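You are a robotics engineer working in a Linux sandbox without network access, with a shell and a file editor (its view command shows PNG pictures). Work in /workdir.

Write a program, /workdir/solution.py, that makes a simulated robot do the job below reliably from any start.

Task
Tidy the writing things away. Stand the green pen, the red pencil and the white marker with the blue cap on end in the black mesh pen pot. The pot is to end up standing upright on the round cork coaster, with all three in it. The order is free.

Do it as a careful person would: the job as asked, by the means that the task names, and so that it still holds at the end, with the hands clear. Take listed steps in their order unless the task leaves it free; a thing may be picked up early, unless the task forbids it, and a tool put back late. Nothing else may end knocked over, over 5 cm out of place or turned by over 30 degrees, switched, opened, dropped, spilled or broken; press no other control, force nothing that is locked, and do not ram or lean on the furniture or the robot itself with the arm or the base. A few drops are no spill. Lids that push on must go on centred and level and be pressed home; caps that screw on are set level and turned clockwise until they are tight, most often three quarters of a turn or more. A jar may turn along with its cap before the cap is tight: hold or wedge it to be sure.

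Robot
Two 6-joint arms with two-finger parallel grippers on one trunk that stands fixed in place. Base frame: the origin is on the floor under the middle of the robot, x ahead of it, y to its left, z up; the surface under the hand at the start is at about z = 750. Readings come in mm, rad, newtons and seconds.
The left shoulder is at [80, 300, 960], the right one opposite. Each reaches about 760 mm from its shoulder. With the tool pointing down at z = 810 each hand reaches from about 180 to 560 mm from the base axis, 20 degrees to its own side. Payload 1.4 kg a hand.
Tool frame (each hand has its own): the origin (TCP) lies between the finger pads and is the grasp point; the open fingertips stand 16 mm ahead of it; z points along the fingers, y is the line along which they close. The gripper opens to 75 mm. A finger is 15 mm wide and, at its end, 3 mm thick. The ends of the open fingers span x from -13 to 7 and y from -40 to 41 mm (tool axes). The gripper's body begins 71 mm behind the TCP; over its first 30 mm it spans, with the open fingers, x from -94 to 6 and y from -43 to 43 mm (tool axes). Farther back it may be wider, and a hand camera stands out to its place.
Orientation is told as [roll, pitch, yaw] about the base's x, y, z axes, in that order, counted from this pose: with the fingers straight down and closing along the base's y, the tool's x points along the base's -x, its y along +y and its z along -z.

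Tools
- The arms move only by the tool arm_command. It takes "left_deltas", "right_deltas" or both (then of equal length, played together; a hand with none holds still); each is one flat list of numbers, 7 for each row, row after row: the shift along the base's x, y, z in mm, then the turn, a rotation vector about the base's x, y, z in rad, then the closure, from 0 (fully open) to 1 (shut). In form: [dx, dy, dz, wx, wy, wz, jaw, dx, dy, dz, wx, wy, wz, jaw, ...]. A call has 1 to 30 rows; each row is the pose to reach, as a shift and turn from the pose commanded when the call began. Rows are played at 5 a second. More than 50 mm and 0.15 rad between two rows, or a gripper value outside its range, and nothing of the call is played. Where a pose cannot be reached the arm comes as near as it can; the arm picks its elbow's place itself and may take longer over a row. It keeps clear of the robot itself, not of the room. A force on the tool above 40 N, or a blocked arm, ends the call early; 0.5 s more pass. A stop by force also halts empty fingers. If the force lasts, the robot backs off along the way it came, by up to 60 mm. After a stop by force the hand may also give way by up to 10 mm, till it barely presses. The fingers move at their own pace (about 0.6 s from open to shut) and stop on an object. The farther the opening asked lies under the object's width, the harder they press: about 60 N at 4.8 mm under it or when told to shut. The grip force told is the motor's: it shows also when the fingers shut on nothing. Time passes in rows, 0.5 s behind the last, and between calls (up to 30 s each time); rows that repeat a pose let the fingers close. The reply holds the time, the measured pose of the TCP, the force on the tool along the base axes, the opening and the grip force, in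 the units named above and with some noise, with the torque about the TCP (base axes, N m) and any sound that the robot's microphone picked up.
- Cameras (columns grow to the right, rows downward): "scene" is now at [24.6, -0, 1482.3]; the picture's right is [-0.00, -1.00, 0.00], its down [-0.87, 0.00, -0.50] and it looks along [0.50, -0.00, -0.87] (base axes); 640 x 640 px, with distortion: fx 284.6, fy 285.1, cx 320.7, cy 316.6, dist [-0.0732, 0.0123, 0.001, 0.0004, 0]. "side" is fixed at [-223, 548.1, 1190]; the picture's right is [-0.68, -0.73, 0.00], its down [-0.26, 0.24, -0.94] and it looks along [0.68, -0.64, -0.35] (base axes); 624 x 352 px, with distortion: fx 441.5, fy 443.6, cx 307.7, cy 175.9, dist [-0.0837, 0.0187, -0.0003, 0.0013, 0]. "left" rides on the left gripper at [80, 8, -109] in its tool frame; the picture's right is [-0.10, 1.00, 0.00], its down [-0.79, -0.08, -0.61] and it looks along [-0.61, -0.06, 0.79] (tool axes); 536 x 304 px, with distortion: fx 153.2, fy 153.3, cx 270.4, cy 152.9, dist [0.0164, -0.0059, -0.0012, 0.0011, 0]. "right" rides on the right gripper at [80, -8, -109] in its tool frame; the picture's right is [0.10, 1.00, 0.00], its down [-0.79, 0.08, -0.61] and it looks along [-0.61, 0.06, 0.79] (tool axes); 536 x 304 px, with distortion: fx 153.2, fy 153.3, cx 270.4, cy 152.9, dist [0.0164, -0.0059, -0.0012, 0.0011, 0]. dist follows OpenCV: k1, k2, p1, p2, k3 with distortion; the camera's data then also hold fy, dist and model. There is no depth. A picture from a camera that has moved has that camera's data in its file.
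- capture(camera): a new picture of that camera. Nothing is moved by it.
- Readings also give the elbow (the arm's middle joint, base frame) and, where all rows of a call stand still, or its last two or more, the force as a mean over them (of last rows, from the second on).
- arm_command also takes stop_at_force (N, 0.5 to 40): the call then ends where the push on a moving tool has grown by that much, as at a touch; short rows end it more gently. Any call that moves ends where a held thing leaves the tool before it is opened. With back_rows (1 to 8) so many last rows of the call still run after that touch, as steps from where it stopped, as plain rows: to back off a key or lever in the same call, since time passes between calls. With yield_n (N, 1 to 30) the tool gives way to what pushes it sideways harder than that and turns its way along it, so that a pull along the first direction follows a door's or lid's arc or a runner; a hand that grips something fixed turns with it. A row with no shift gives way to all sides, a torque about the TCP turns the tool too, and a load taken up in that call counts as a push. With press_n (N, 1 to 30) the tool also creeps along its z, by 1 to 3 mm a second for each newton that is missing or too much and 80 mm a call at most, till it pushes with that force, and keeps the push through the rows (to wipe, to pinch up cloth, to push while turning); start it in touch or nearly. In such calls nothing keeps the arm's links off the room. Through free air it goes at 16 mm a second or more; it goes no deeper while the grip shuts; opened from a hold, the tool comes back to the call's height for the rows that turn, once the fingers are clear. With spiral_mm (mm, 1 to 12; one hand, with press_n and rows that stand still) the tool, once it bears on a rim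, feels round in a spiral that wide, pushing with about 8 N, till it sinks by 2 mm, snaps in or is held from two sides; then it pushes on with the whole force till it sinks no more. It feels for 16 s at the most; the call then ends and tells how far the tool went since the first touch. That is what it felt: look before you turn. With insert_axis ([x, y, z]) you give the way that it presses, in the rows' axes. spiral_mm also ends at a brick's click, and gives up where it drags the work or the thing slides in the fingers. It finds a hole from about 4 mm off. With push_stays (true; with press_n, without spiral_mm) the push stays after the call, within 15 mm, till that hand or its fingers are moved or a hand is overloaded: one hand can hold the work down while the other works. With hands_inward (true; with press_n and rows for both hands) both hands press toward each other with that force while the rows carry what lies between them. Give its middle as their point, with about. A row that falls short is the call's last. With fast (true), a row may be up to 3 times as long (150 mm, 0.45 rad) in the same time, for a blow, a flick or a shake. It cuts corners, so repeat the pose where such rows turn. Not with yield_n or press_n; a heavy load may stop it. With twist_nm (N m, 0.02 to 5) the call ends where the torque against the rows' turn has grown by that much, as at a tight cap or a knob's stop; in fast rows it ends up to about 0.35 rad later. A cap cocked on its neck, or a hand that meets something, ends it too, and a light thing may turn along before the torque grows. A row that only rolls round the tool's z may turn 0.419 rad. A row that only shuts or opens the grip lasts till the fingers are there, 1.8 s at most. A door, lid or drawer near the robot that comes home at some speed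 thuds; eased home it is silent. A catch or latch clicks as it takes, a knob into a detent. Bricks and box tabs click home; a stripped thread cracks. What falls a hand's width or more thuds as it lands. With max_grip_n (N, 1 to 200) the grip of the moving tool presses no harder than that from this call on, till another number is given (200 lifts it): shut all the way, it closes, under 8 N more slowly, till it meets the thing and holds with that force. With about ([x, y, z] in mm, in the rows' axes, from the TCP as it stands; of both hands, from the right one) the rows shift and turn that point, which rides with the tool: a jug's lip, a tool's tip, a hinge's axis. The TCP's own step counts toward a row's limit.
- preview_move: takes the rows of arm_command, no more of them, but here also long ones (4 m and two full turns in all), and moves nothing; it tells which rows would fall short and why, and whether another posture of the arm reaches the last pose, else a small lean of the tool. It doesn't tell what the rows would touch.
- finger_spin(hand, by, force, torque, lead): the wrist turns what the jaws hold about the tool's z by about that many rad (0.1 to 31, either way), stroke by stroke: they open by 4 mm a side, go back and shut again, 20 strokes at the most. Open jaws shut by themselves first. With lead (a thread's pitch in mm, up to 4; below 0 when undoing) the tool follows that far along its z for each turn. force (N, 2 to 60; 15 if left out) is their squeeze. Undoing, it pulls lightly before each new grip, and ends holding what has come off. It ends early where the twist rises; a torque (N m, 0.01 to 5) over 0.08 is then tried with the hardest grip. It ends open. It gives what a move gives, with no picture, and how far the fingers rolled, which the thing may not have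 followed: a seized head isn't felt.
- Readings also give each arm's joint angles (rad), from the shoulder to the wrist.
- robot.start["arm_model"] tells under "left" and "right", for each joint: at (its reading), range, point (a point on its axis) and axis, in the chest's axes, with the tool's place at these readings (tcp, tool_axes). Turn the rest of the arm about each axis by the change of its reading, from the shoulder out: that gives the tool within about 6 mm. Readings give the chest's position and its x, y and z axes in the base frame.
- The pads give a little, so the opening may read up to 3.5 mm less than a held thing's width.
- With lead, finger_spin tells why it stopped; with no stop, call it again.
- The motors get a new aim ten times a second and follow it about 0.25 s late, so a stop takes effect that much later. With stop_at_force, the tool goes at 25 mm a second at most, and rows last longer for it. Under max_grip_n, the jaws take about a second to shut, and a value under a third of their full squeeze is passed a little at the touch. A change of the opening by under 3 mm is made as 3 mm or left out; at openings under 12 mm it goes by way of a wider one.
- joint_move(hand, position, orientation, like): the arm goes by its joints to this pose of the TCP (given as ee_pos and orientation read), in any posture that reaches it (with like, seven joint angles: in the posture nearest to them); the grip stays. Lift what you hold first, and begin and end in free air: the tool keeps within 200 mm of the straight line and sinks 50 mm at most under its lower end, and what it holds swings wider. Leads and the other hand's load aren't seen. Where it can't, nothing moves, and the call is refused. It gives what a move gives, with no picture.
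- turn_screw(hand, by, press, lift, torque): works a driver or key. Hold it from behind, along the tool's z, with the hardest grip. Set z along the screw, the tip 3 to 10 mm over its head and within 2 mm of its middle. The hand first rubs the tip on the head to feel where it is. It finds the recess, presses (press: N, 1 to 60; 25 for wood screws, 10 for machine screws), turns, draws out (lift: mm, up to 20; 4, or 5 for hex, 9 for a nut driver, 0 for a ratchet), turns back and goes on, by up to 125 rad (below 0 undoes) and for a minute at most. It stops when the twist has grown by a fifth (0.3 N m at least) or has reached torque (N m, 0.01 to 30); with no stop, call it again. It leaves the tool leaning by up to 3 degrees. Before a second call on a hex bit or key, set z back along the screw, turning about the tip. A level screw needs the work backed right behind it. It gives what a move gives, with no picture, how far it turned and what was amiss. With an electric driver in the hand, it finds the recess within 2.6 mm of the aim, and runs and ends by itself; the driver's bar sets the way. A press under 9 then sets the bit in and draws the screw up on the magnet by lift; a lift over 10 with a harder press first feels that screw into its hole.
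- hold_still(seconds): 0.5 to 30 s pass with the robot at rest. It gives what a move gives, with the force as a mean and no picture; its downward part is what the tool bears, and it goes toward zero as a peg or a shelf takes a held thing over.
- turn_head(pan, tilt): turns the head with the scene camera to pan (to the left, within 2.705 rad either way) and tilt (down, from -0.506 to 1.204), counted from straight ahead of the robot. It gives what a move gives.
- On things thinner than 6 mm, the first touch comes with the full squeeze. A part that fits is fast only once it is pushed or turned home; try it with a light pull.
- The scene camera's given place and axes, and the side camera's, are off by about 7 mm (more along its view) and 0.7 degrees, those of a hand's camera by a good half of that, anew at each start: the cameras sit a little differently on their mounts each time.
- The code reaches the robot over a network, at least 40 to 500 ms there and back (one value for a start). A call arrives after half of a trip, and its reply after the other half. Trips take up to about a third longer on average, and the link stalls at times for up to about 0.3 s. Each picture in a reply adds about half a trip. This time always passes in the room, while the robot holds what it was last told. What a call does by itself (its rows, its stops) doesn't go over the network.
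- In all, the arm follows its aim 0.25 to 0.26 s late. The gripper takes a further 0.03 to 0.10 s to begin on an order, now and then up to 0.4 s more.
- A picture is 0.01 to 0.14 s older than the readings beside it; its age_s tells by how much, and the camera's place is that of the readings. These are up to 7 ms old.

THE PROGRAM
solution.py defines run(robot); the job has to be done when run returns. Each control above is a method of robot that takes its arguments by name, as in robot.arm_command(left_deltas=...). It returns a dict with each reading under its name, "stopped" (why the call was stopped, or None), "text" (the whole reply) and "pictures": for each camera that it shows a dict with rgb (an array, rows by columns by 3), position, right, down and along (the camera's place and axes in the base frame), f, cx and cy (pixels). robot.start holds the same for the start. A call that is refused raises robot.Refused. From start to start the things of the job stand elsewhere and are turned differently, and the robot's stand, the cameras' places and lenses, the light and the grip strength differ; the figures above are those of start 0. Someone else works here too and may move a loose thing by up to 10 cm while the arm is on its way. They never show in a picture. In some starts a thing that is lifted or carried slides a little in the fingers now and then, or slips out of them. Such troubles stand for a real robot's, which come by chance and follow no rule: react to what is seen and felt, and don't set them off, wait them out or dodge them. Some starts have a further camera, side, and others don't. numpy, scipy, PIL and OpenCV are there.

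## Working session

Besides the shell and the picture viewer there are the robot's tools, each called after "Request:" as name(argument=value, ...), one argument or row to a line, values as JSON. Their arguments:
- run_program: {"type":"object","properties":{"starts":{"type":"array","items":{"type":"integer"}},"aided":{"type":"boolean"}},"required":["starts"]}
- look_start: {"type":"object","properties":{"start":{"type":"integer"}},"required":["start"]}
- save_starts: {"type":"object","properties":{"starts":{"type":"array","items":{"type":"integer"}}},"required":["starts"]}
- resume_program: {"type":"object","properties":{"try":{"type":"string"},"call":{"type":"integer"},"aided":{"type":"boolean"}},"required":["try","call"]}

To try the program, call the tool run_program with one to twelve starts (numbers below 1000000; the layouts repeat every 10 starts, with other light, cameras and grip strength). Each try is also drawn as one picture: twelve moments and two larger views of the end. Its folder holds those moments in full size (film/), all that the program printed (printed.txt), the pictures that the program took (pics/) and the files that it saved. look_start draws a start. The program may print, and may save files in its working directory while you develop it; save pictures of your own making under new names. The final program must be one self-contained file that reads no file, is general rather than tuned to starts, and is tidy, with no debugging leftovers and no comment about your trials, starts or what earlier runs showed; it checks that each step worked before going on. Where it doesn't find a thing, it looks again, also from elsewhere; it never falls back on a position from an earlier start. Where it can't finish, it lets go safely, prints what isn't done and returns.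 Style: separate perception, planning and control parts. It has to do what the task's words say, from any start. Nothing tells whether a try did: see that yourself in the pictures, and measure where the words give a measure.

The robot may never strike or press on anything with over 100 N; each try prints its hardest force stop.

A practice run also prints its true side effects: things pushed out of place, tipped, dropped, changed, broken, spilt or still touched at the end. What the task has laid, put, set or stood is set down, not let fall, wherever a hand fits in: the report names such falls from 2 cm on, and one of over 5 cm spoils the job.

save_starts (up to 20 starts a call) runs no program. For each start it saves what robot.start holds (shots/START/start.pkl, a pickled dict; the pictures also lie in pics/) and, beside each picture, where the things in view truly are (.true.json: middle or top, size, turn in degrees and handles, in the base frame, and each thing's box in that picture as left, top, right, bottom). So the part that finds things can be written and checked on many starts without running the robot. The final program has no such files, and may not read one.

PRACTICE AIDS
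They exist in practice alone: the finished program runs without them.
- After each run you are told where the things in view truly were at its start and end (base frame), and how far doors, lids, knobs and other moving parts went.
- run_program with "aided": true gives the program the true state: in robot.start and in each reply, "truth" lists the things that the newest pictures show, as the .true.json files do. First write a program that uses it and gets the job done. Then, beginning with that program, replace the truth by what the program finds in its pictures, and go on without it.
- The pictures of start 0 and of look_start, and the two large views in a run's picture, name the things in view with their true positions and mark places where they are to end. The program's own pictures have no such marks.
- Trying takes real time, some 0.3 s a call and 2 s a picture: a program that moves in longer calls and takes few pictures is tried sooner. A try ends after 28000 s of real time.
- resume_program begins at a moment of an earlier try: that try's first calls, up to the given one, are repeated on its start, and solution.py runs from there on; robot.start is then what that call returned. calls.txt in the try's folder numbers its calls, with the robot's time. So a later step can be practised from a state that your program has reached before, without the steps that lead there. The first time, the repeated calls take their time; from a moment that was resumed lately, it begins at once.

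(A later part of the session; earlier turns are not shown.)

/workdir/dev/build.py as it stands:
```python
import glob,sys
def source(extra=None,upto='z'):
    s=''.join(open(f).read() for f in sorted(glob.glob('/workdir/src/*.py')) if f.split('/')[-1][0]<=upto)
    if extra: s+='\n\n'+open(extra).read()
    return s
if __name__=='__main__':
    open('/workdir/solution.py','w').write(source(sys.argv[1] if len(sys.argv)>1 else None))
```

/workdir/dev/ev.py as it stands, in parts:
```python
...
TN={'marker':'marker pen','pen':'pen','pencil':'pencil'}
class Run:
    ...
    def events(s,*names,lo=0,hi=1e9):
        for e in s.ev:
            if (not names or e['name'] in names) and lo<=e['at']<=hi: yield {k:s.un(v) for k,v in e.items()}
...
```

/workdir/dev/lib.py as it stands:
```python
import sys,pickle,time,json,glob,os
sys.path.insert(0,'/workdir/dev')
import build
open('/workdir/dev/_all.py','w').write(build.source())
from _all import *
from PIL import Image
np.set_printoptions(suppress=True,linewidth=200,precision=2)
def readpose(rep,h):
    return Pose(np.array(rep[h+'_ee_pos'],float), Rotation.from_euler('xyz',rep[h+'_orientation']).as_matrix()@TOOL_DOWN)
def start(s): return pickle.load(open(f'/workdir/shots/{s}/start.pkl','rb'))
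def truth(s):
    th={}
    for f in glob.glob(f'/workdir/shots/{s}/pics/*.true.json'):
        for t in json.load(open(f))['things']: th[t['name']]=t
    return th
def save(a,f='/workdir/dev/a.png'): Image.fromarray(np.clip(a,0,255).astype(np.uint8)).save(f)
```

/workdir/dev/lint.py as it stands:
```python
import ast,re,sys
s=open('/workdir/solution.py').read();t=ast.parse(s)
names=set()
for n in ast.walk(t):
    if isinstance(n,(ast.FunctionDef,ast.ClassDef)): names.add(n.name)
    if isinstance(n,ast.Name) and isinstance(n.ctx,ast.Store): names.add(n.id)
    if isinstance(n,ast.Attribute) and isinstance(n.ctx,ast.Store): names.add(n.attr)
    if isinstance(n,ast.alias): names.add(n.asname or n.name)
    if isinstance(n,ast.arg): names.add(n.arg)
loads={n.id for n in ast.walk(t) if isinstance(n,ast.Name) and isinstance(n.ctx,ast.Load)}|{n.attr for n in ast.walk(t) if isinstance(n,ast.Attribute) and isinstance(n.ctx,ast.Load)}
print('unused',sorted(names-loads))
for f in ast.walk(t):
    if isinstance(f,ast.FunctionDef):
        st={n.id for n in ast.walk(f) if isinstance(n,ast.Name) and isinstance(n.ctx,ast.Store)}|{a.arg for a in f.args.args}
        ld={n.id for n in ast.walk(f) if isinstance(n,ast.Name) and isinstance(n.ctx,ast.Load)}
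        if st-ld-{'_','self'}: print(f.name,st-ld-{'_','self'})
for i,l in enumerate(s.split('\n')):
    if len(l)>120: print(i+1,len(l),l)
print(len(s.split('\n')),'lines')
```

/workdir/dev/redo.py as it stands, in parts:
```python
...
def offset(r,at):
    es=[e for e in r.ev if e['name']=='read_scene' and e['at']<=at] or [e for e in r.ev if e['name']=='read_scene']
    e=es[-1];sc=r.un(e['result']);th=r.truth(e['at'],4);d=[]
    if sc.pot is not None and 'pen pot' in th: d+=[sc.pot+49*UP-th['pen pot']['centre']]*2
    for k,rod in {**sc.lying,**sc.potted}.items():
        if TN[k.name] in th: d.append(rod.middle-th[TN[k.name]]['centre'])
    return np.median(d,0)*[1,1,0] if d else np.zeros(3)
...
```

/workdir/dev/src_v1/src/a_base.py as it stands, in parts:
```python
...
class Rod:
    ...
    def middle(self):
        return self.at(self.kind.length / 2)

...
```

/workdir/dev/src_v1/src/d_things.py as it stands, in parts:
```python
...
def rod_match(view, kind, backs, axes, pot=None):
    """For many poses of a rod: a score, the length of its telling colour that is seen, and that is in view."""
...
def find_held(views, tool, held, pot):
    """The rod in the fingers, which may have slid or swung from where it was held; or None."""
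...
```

Request:
run_program(
  starts=[60,62,66],
  aided=true,
)

```text
start 60: the program ran to its end; ended at 459 s after 217 calls; force stops 0; side effects: none; picture: runs/023_start60/film.png
truly, at the start (base frame, mm): pencil middle [371.0, -96.0, 754.0], turned -65.0 degrees; pen pot middle [546.0, 120.0, 799.0], turned 89.0 degrees; pen middle [341.0, 214.0, 755.0], turned -96.0 degrees; marker pen middle [426.0, 228.0, 759.0], turned 119.0 degrees; coaster middle [507.0, -149.0, 753.0], turned 166.0 degrees; microfibre cloth middle [433.0, -382.0, 751.0], its own corners [[335.0, -298.0, 751.0], [348.0, -475.0, 751.0], [525.0, -463.0, 751.0], [512.0, -287.0, 751.0]], 100% lying open; forward arrow key middle [719.0, 329.0, 776.0], slid to -0.0 (shut 0.0, open 3.0); down arrow key middle [719.0, 348.0, 776.0], slid to -0.0 (shut 0.0, open 3.0); foam windscreen middle [710.0, 375.0, 1011.0], turned -88.0 degrees; back arrow key middle [719.0, 367.0, 776.0], slid to -0.0 (shut 0.0, open 3.0); fn key middle [719.0, 396.0, 776.0], slid to -0.0 (shut 0.0, open 3.0); microphone middle [737.0, 379.0, 953.0], turned to -0.0 degrees (shut 0.0, open -45.0); menu key middle [719.0, 420.0, 776.0], slid to -0.0 (shut 0.0, open 3.0); up arrow key middle [738.0, 348.0, 778.0], slid to -0.0 (shut 0.0, open 3.0); second shift key middle [738.0, 387.0, 778.0], slid to -0.0 (shut 0.0, open 3.0); second alt key middle [719.0, 444.0, 776.0], slid to -0.0 (shut 0.0, open 3.0)
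truly, at the end (base frame, mm): pencil middle [524.0, -133.0, 834.0], turned 79.0 degrees; pen pot middle [506.0, -146.0, 805.0], turned 82.0 degrees; pen middle [507.0, -154.0, 818.0], turned 143.0 degrees; marker pen middle [513.0, -134.0, 825.0], turned 82.0 degrees; coaster middle [507.0, -149.0, 753.0], turned 166.0 degrees; microfibre cloth middle [433.0, -382.0, 751.0], its own corners [[335.0, -298.0, 751.0], [348.0, -475.0, 751.0], [525.0, -463.0, 751.0], [512.0, -287.0, 751.0]], 100% lying open; foam windscreen middle [710.0, 375.0, 1011.0], turned -88.0 degrees
truly, parts that move: forward arrow key slides from 0 (shut) to 3 (open) mm: -0 at the start, -0 to -0 on the way, -0 at the end; down arrow key slides from 0 (shut) to 3 (open) mm: -0 at the start, -0 to -0 on the way, -0 at the end; back arrow key slides from 0 (shut) to 3 (open) mm: -0 at the start, -0 to -0 on the way, -0 at the end; fn key slides from 0 (shut) to 3 (open) mm: -0 at the start, -0 to -0 on the way, -0 at the end; microphone turns from 0 (shut) to -45 (open) degrees: -0 at the start, -0 to -0 on the way, -0 at the end; menu key slides from 0 (shut) to 3 (open) mm: -0 at the start, -0 to -0 on the way, -0 at the end; up arrow key slides from 0 (shut) to 3 (open) mm: -0 at the start, -0 to -0 on the way, -0 at the end; second shift key slides from 0 (shut) to 3 (open) mm: -0 at the start, -0 to -0 on the way, -0 at the end
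[10 t=7] pot_rod left marker
forced Unseen
Trying again: forced
[37 t=64] lay left marker
[50 t=92] pot_rod left marker
[93 t=190] pot_rod left pen
forced NoRoute
[128 t=277] pot_rod right pencil
forced NoRoute
forced Unseen
[173 t=378] carry_pot left 
Done: all three stand in the pot, the pot on the coaster.
calls 218 clock 458.3 cpu 99

start 62: the program ran to its end; ended at 315 s after 174 calls; force stops 0; side effects: none; picture: runs/023_start62/film.png
truly, at the start (base frame, mm): pencil middle [453.0, -184.0, 754.0], turned -37.0 degrees; pen pot middle [479.0, -2.0, 799.0], turned -164.0 degrees; pen middle [479.0, 299.0, 755.0], turned -90.0 degrees; marker pen middle [560.0, 225.0, 759.0], turned 107.0 degrees; coaster middle [613.0, -177.0, 753.0], turned 147.0 degrees; microfibre cloth middle [533.0, -432.0, 751.0], its own corners [[435.0, -348.0, 751.0], [448.0, -525.0, 751.0], [625.0, -513.0, 751.0], [612.0, -337.0, 751.0]], 100% lying open; foam windscreen middle [810.0, 325.0, 1011.0], turned -88.0 degrees; down arrow key middle [819.0, 298.0, 776.0], slid to -0.0 (shut 0.0, open 3.0); back arrow key middle [819.0, 317.0, 776.0], slid to -0.0 (shut 0.0, open 3.0); forward arrow key middle [819.0, 279.0, 776.0], slid to -0.0 (shut 0.0, open 3.0); fn key middle [819.0, 346.0, 776.0], slid to -0.0 (shut 0.0, open 3.0); menu key middle [819.0, 370.0, 776.0], slid to -0.0 (shut 0.0, open 3.0); second alt key middle [819.0, 394.0, 776.0], slid to -0.0 (shut 0.0, open 3.0); microphone middle [837.0, 329.0, 953.0], turned to -0.0 degrees (shut 0.0, open -45.0)
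truly, at the end (base frame, mm): pencil middle [606.0, -159.0, 834.0], turned 68.0 degrees; pen pot middle [612.0, -179.0, 805.0], turned 179.0 degrees; pen middle [627.0, -183.0, 821.0], turned -82.0 degrees; marker pen middle [612.0, -184.0, 821.0], turned -78.0 degrees; coaster middle [614.0, -177.0, 753.0], turned 147.0 degrees; microfibre cloth middle [533.0, -432.0, 751.0], its own corners [[435.0, -348.0, 751.0], [448.0, -525.0, 751.0], [625.0, -513.0, 751.0], [612.0, -337.0, 751.0]], 100% lying open
truly, parts that move: down arrow key slides from 0 (shut) to 3 (open) mm: -0 at the start, -0 to -0 on the way, -0 at the end; back arrow key slides from 0 (shut) to 3 (open) mm: -0 at the start, -0 to -0 on the way, -0 at the end; forward arrow key slides from 0 (shut) to 3 (open) mm: -0 at the start, -0 to -0 on the way, -0 at the end; fn key slides from 0 (shut) to 3 (open) mm: -0 at the start, -0 to -0 on the way, -0 at the end; menu key slides from 0 (shut) to 3 (open) mm: -0 at the start, -0 to -0 on the way, -0 at the end; second alt key slides from 0 (shut) to 3 (open) mm: -0 at the start, -0 to -0 on the way, -0 at the end; microphone turns from 0 (shut) to -45 (open) degrees: -0 at the start, -0 to -0 on the way, -0 at the end; up arrow key slides from 0 (shut) to 3 (open) mm: -0 at the start, -0 to -0 on the way, -0 at the end
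[10 t=7] pot_rod left marker
forced Unseen
[47 t=82] pot_rod left pen
forced NoRoute
[80 t=150] pot_rod right pencil
forced NoRoute
forced Unseen
[118 t=231] carry_pot right 
Done: all three stand in the pot, the pot on the coaster.
calls 175 clock 313.6 cpu 83

start 66: the program ran to its end; ended at 310 s after 155 calls; force stops 0; side effects: none; picture: runs/023_start66/film.png
truly, at the start (base frame, mm): pencil middle [422.0, -128.0, 754.0], turned 54.0 degrees; pen pot middle [421.0, 54.0, 799.0], turned 165.0 degrees; pen middle [438.0, 150.0, 755.0], turned -10.0 degrees; marker pen middle [572.0, 325.0, 759.0], turned -20.0 degrees; coaster middle [575.0, -150.0, 753.0], turned 39.0 degrees; microfibre cloth middle [483.0, -432.0, 751.0], its own corners [[385.0, -348.0, 751.0], [398.0, -525.0, 751.0], [575.0, -513.0, 751.0], [562.0, -337.0, 751.0]], 100% lying open; foam windscreen middle [760.0, 325.0, 1011.0], turned -88.0 degrees; down arrow key middle [769.0, 298.0, 776.0], slid to -0.0 (shut 0.0, open 3.0); back arrow key middle [769.0, 317.0, 776.0], slid to -0.0 (shut 0.0, open 3.0); forward arrow key middle [769.0, 279.0, 776.0], slid to -0.0 (shut 0.0, open 3.0); fn key middle [769.0, 346.0, 776.0], slid to -0.0 (shut 0.0, open 3.0); menu key middle [769.0, 370.0, 776.0], slid to -0.0 (shut 0.0, open 3.0); microphone middle [787.0, 329.0, 953.0], turned to -0.0 degrees (shut 0.0, open -45.0); second alt key middle [769.0, 394.0, 776.0], slid to -0.0 (shut 0.0, open 3.0); up arrow key middle [788.0, 298.0, 778.0], slid to -0.0 (shut 0.0, open 3.0); second shift key middle [788.0, 337.0, 778.0], slid to -0.0 (shut 0.0, open 3.0)
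truly, at the end (base frame, mm): pencil middle [597.0, -157.0, 832.0], turned -47.0 degrees; pen pot middle [579.0, -153.0, 805.0], turned 176.0 degrees; pen middle [570.0, -164.0, 820.0], turned -64.0 degrees; marker pen middle [589.0, -165.0, 825.0], turned 115.0 degrees; coaster middle [576.0, -150.0, 753.0], turned 39.0 degrees; microfibre cloth middle [483.0, -432.0, 751.0], its own corners [[385.0, -348.0, 751.0], [398.0, -525.0, 751.0], [575.0, -513.0, 751.0], [562.0, -337.0, 751.0]], 100% lying open
truly, parts that move: down arrow key slides from 0 (shut) to 3 (open) mm: -0 at the start, -0 to -0 on the way, -0 at the end; back arrow key slides from 0 (shut) to 3 (open) mm: -0 at the start, -0 to -0 on the way, -0 at the end; forward arrow key slides from 0 (shut) to 3 (open) mm: -0 at the start, -0 to -0 on the way, -0 at the end; fn key slides from 0 (shut) to 3 (open) mm: -0 at the start, -0 to -0 on the way, -0 at the end; menu key slides from 0 (shut) to 3 (open) mm: -0 at the start, -0 to -0 on the way, -0 at the end; microphone turns from 0 (shut) to -45 (open) degrees: -0 at the start, -0 to -0 on the way, -0 at the end; second alt key slides from 0 (shut) to 3 (open) mm: -0 at the start, -0 to -0 on the way, -0 at the end; up arrow key slides from 0 (shut) to 3 (open) mm: -0 at the start, -0 to -0 on the way, -0 at the end
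[10 t=8] pot_rod left marker
forced Unseen
[46 t=81] pot_rod left pen
forced NoRoute
[74 t=147] pot_rod right pencil
forced NoRoute
forced Unseen
[114 t=236] carry_pot right 
Done: all three stand in the pot, the pot on the coaster.
calls 156 clock 308.6 cpu 78
```

```bash
cd /workdir/dev; python3 tr.py 23_60 20 92 | cut -c1-200; cat hv.py
```

```text
20 l6 slide miss[-4.4 1.1 0.5][-0.0 1.0 0.3] w=19.2 f=[1 1 -3]  <marker pen [419 228 800] y119 t0>
21 l27 follow w=19.2 f=[2 -1 1]  <marker pen [553 148 936] y76 t81>
23 fix 0.84 [-2.9 -9.8 -4.6][0.4 0.0 -0.0] 
24 r11 pot[-9 7 0] held:marker NONE follow w=75.0 f=[4 -2 -2] 
25 l2 follow w=19.2 f=[-5 6 -2]  <marker pen [551 149 930] y69 t81>
27 fix 0.90 [0.2 -2.2 1.9][-0.2 0.1 0.0] 
28 r11 pot[-9 7 0] held:marker NONE follow w=75.0 f=[4 -0 -0] 
29 l2 follow w=19.2 f=[-2 4 0] 
31 fix 0.83 [-1.0 1.8 -0.5][0.1 -0.1 0.3] 
32 l4 pot[-9 7 0] held:marker[-9 6 -4](39) slide miss[0.6 2.4 1.8][0.6 -0.4 0.3] w=19.2 f=[-2 2 -2]  <marker pen [550 147 944] y72 t78>
33 l14 slide miss[0.7 -0.6 -1.5][-0.5 0.1 0.3] w=19.2 f=[1 -1 2]  <marker pen [545 127 832] y71 t77>
35 fix 0.83 [-0.7 1.6 -0.7][0.1 -0.1 0.1] 
36 l14 slide miss[-0.6 0.6 -4.9][0.1 0.4 0.0] w=19.2 f=[8 -8 2]  <marker pen [548 144 937] y69 t77>
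37 r26 lay follow w=75.0 f=[3 -0 0] 
38 l19 follow w=19.2 f=[-4 1 -3]  <marker pen [572 179 906] y132 t50>
39 l19 w=19.2 f=[1 0 3]  <marker pen [521 255 800] y157 t1>
41 l5 fix 0.86 [-2.8 0.0 -0.2][0.4 0.4 -0.6] slide miss[-2.4 1.5 -1.7][-0.1 0.2 0.4] w=19.2 f=[-2 -0 2]  <marker pen [522 257 765] y157 t1>
42 l11 touch_down w=19.2 f=[-2 0 6]  <marker pen [523 257 760] y157 t1>
43 l4 open w=32.0 f=[2 -0 3] 
44 l8 slide miss[-2.5 1.6 -2.7][0.5 0.6 0.3] w=32.0 f=[-2 -0 -3] 
45 l11 follow w=32.0 f=[2 -0 -1] 
46 l4 open w=74.8 f=[0 -1 -1] 
48 coaster[-3 11 0] 
49 fix 0.81 [-0.8 0.9 -1.2][-0.1 -0.1 0.0] 
50 r18 fix 0.84 [0.3 -0.5 -0.1][0.1 -0.0 0.0] coaster[-1 10 0] pot[-5 8 0] coaster[-1 10 0] pot[-5 8 0] lying:marker[-9 6 0](161) lying:pen[-6 3 0](155) lying:pencil[-1 7 0](276) pot_rod follow w=75.0
51 r19 w=75.0 f=[1 1 2] 
52 l11 follow w=41.8 f=[-4 0 2] 
54 fix 0.89 [-0.9 1.0 -0.1][0.0 -0.0 0.2] 
55 l5 lying:marker[-9 6 0](103) slide miss[1.2 -0.8 0.5][0.1 -0.3 -0.4] w=41.8 f=[0 -0 2] 
57 l4 fix 0.87 [-0.4 0.6 0.1][0.0 -0.1 0.0] lying:marker[-15 8 0](22) slide miss[0.7 0.6 1.6][-0.1 -0.0 0.3] w=41.6 f=[0 0 5] 
58 l11 touch_down w=41.6 f=[-1 0 6] 
59 l7 grip w=19.4 f=[2 1 -1] 
60 l6 slide miss[-0.9 -0.0 3.8][-0.0 0.3 0.1] w=19.4 f=[1 -0 -3]  <marker pen [522 257 802] y160 t1>
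61 l18 follow w=19.4 f=[-5 4 -3]  <marker pen [559 168 957] y119 t45>
62 l19 w=19.4 f=[-4 3 0]  <marker pen [559 124 928] y30 t82>
64 fix 0.91 [-8.2 -2.6 -3.1][0.2 -0.6 -0.2] 
65 l4 pot[-6 8 0] held:marker[-10 7 1](27) follow w=19.2 f=[2 -1 -0]  <marker pen [555 145 934] y70 t80>
67 fix 0.90 [-1.1 0.0 -0.5][-0.0 -0.1 0.0] 
68 l2 pot[-5 8 0] held:marker[-10 8 -1](27) slide miss[0.3 -0.5 -0.8][-0.8 -0.3 0.1] w=19.2 f=[8 -7 1]  <marker pen [556 148 936] y77 t81>
69 l14 slide miss[1.3 0.0 5.6][-1.2 -1.0 0.1] w=19.2 f=[1 1 0]  <marker pen [551 130 835] y81 t81>
71 fix 0.89 [-0.6 0.2 -0.5][0.0 -0.1 0.0] 
72 l13 pot: NONE slide miss[-1.3 1.8 -4.2][0.8 0.4 -0.0] w=19.2 f=[-0 -1 -2]  <marker pen [554 150 933] y73 t84>
73 r21 follow w=75.0 f=[-4 -3 1] 
74 r20 w=75.0 f=[-6 -1 -1] 
75 r21 w=75.0 f=[-1 1 1]  <marker pen [554 151 935] y75 t84>
76 l2 follow w=19.2 f=[1 -1 -0]  <marker pen [556 150 943] y82 t84>
78 fix 0.86 [-0.1 0.0 0.3][0.0 0.0 0.1] 
79 l5 pot[-6 8 0] held:marker[-9 7 -2](26) slide miss[-0.2 -0.3 -1.9][0.7 -0.1 0.3] w=19.2 f=[3 -3 -0]  <marker pen [552 154 937] y78 t78>
80 l14 slide miss[-0.2 0.5 5.3][-0.9 -0.5 0.1] w=19.2 f=[-0 1 2]  <marker pen [549 132 836] y81 t77>
82 fix 0.84 [-0.4 0.4 -0.4][0.1 -0.0 0.0] 
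83 l11 pot[-6 9 0] held:marker[-7 7 -1](34) touch_down w=19.2 f=[-4 3 4]  <marker pen [548 128 821] y81 t77>
84 l4 open w=32.2 f=[2 -1 1]  <marker pen [551 134 820] y80 t70>
85 l8 slide miss[-3.8 1.3 -4.1][0.1 0.9 -0.3] w=32.2 f=[0 -0 -1] 
86 l18 follow w=32.2 f=[1 -1 0] 
87 l17 w=32.2 f=[4 1 3] 
88 l4 open w=74.8 f=[3 0 1] 
89 r26 follow w=75.0 f=[3 0 1] 
91 coaster[0 10 0] 
92 fix 0.81 [-0.1 0.9 0.3][-0.0 0.0 -0.0] 
from redo import *
ims=[]
for arg in sys.argv[1:]:
    n,at=arg.split(':');r=Run(n);at=int(at)
    for e in r.events('find_held',lo=at,hi=at):
        views,tool,held,pot=e['args'];res=find_held(*e['args']);t=r.truth(at,4).get(TN[held.kind.name]);exp=held.moved(tool)
        c=np.array(t['centre'])+offset(r,at)
        print(arg,t,'exp',exp.middle-c,'found',res and (res.rod.middle-c,res.rod.ends[:,2],res.score))
        row=[crop(v,rod_items(exp)+(rod_items(res.rod,(0,255,0)) if res else [])+[(c,(255,255,0))],exp.middle,100,380) for v in views]
        ims+=row+[row[0]*0]*(2-len(row))
save(grid(ims,4))
```

```bash
cd /workdir/dev; python3 hv.py 23_60:24 23_60:28 23_60:32 23_60:65 23_60:68 23_60:79 | cut -c1-330
```

```text
23_60:24 {'name': 'marker pen', 'centre': [553.0, 148.0, 936.0], 'size': [135.0, 20.0, 18.0], 'yaw': 76.0, 'tilt': 81, 'foot_top_z': [867.0, 1004.0]} exp [-1.28 -4.25  7.03] found None
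23_60:28 {'name': 'marker pen', 'centre': [551.0, 149.0, 929.0], 'size': [135.0, 20.0, 18.0], 'yaw': 68.0, 'tilt': 81, 'foot_top_z': [861.0, 998.0]} exp [-0.98 -4.42  8.13] found None
23_60:32 {'name': 'marker pen', 'centre': [551.0, 149.0, 930.0], 'size': [135.0, 20.0, 18.0], 'yaw': 70.0, 'tilt': 81, 'foot_top_z': [861.0, 998.0]} exp [-1.15 -3.82  7.08] found (array([-1.03, -0.68, -4.34]), array([858.64, 992.67]), 39.089870360217255)
23_60:65 {'name': 'marker pen', 'centre': [559.0, 124.0, 928.0], 'size': [135.0, 20.0, 18.0], 'yaw': 30.0, 'tilt': 82, 'foot_top_z': [860.0, 997.0]} exp [-4.59  0.21  8.84] found (array([-5.17,  0.32,  0.73]), array([861.89, 995.56]), 27.145035804526376)
23_60:68 {'name': 'marker pen', 'centre': [555.0, 145.0, 934.0], 'size': [135.0, 20.0, 18.0], 'yaw': 70.0, 'tilt': 80, 'foot_top_z': [865.0, 1002.0]} exp [-3.67  3.2   0.44] found (array([-4.97,  1.24, -0.6 ]), array([867.36, 999.45]), 27.04624721155621)
23_60:79 {'name': 'marker pen', 'centre': [556.0, 150.0, 943.0], 'size': [135.0, 20.0, 18.0], 'yaw': 82.0, 'tilt': 84, 'foot_top_z': [874.0, 1011.0]} exp [-6.29 -3.83  0.11] found (array([-3.36,  0.7 , -2.4 ]), array([ 873.59, 1007.61]), 25.9451807258055)
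```

View /workdir/dev/a.png

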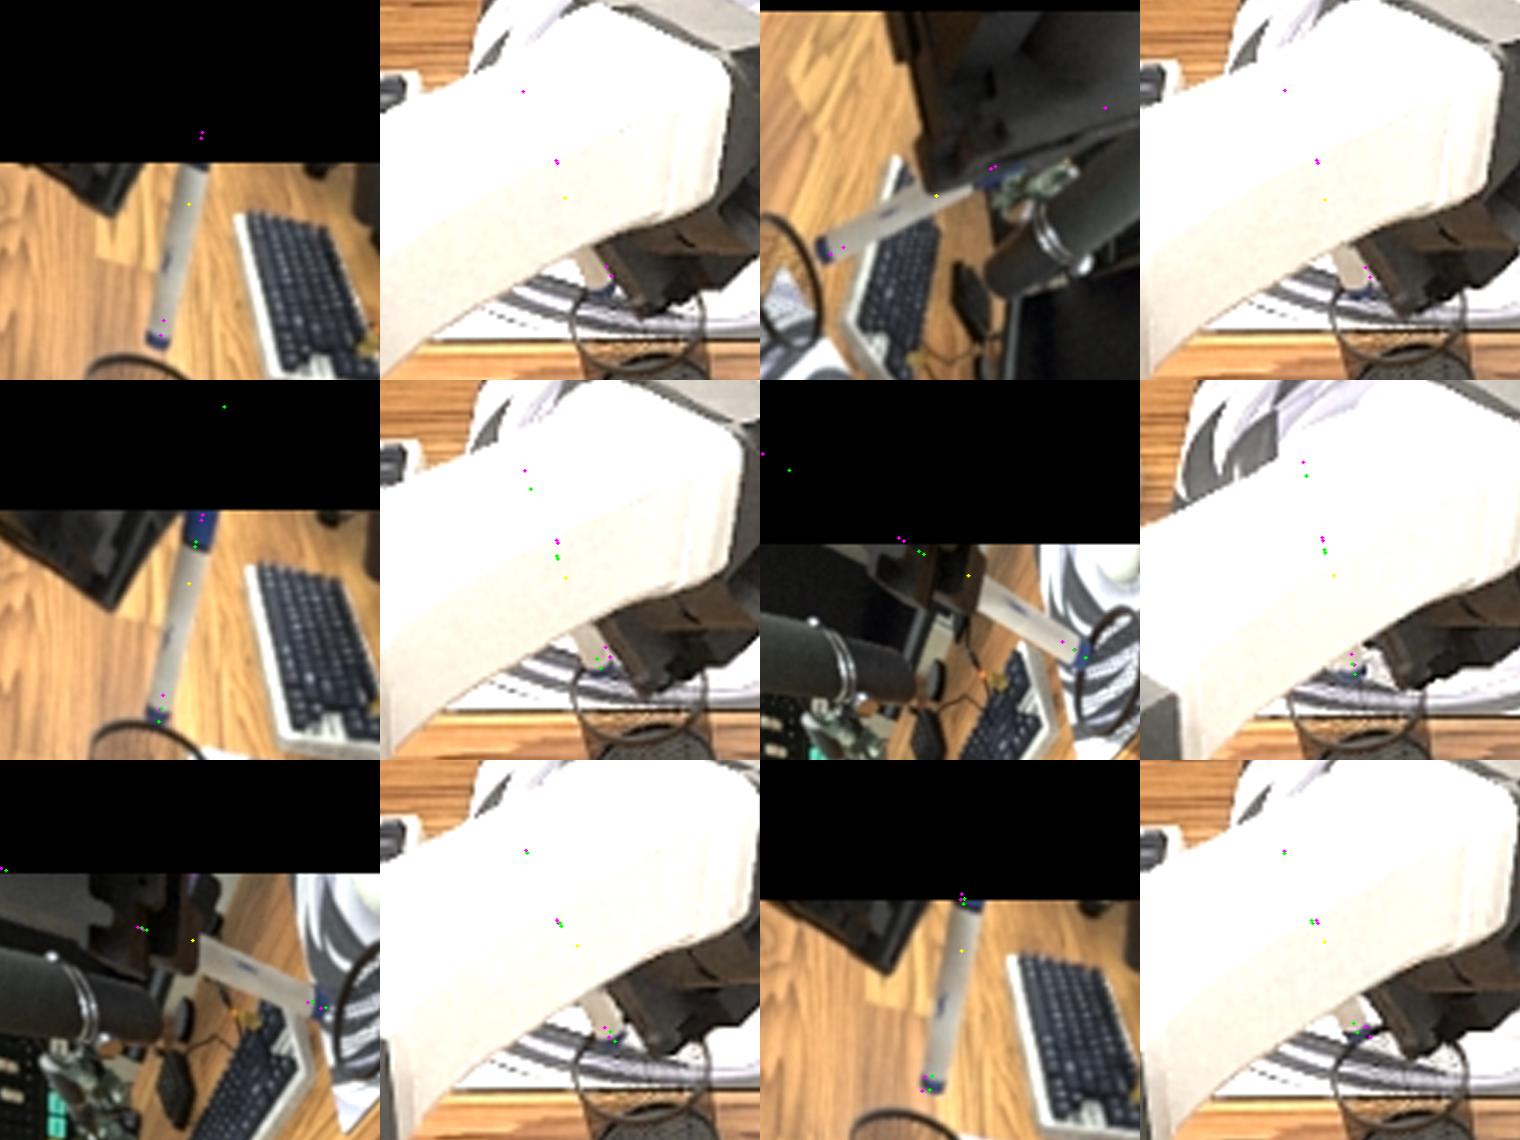

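```bash
cd /workdir/dev; cat > hv2.py <<'EOF'
from redo import *
import lib
_fit=lib.fit_rod if hasattr(lib,'fit_rod') else fit_rod
G=find_held.__globals__
def spy(*a,**k):
    f=_fit(*a,**k); print('  score',round(f.score,1),'seen',f.seen.round(1),'in_view',f.in_view.round(1),'mid',f.rod.middle.round(0))
    for v in a[0]:
        print('   ',[x.round(1) for x in rod_match(v,a[1],f.rod.back[None],f.rod.axis[None],a[-1])])
    return f
G['fit_rod']=spy
for arg in sys.argv[1:]:
    n,at=arg.split(':');r=Run(n);at=int(at)
    for e in r.events('find_held',lo=at,hi=at):
        print(arg, np.array(r.truth(at,4).get(TN[e['args'][2].kind.name])['centre'])+offset(r,at)); find_held(*e['args'])
EOF
python3 hv2.py 23_60:24 23_60:28 23_60:32 23_60:65; sed -n 1,150p ../src/b_view.py | grep -n "white\|blue" 
```

```text
23_60:24 [544.71 154.86 936.  ]
  score 18.5 seen [2.1 0. ] in_view [7.7 0. ] mid [543. 149. 940.]
    [array([32.6]), array([2.1]), array([7.7])]
    [array([0.]), array([0.]), array([0.])]
23_60:28 [542.71 155.86 929.  ]
  score 15.1 seen [1.3 0. ] in_view [7.9 0. ] mid [540. 150. 935.]
    [array([18.4]), array([1.3]), array([7.9])]
    [array([0.]), array([0.]), array([0.])]
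23_60:32 [542.71 155.86 930.  ]
  score 39.1 seen [16.4  1.8] in_view [21.6  2.8] mid [542. 155. 926.]
    [array([47.4]), array([16.4]), array([21.6])]
    [array([1.2]), array([1.8]), array([2.8])]
23_60:65 [553.72 130.87 928.  ]
  score 27.1 seen [7.1 3.8] in_view [7.6 6. ] mid [549. 131. 929.]
    [array([28.2]), array([7.1]), array([7.6])]
    [array([4.1]), array([3.8]), array([6.])]
34:    """Brightness, red against green, and blue against red and green, as logarithms."""
126:        light, red, blue = np.moveaxis(blur(self.colour, 0.5), -1, 0)
127:        magenta, bright = blue + 1.5 * red, ramp(light, -2.0, -1.5)
128:        tint = np.hypot(red, 0.6 * blue)
129:        marks = {"red": ramp(red + 0.5 * blue, 0.13, 0.4) * ramp(red, 0.28, 0.42) * bright,
132:                 "blue": (ramp(blue + 0.5 * red, 0.1, 0.35) * ramp(magenta, -0.12, 0.05)
134:                 "white": ramp(tint, 0.3, 0.16) * ramp(light, -0.75, -0.25),
137:        marks["reddish or glare"] = np.minimum(marks["reddish"] + marks["white"], 1)
143:        light, _, blue = np.moveaxis(blur(self.colour, 0.6), -1, 0)
144:        return np.clip(-light + ramp(light, 0.1, -0.3) * np.minimum(0.7 * (blue - WOOD_HUE[2]), 0.4), -0.2, 1.4)
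```

```bash
cd /workdir && python3 dev/build.py && python3 dev/lint.py && cp solution.py dev/final_v2.py && tail -5 solution.py && head -24 solution.py && md5sum solution.py
```

```text
unused ['_', '__getitem__', '__init__', '__matmul__', 'run']
2328 lines


def run(robot):
    wanting = Job(robot).tidy()
    print("Not done: " + "; ".join(wanting) if wanting else "Done: all three stand in the pot, the pot on the coaster.")
"""Stand a pen, a pencil and a marker in the mesh pot, and the pot on the coaster.

Parts: geometry, the things of the job, perception (pictures to places), planning
(places to paths), control (paths to calls) and the job.  Units: mm, rad, newtons.

The head camera's picture of the desk defines the frame in which everything is found
and planned.  Each hand picture is matched against it, which tells where that hand
really is, whatever its motors read.
"""
import itertools
from collections import Counter
from contextlib import suppress
from dataclasses import dataclass, field, replace
from functools import cached_property, lru_cache

import cv2
import numpy as np
from scipy import ndimage
from scipy.spatial import cKDTree
from scipy.spatial.distance import cdist
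from scipy.spatial.transform import Rotation

# ======================================================================
# Geometry
0e066e388b5bc5656c67a69083a73561  solution.py
```

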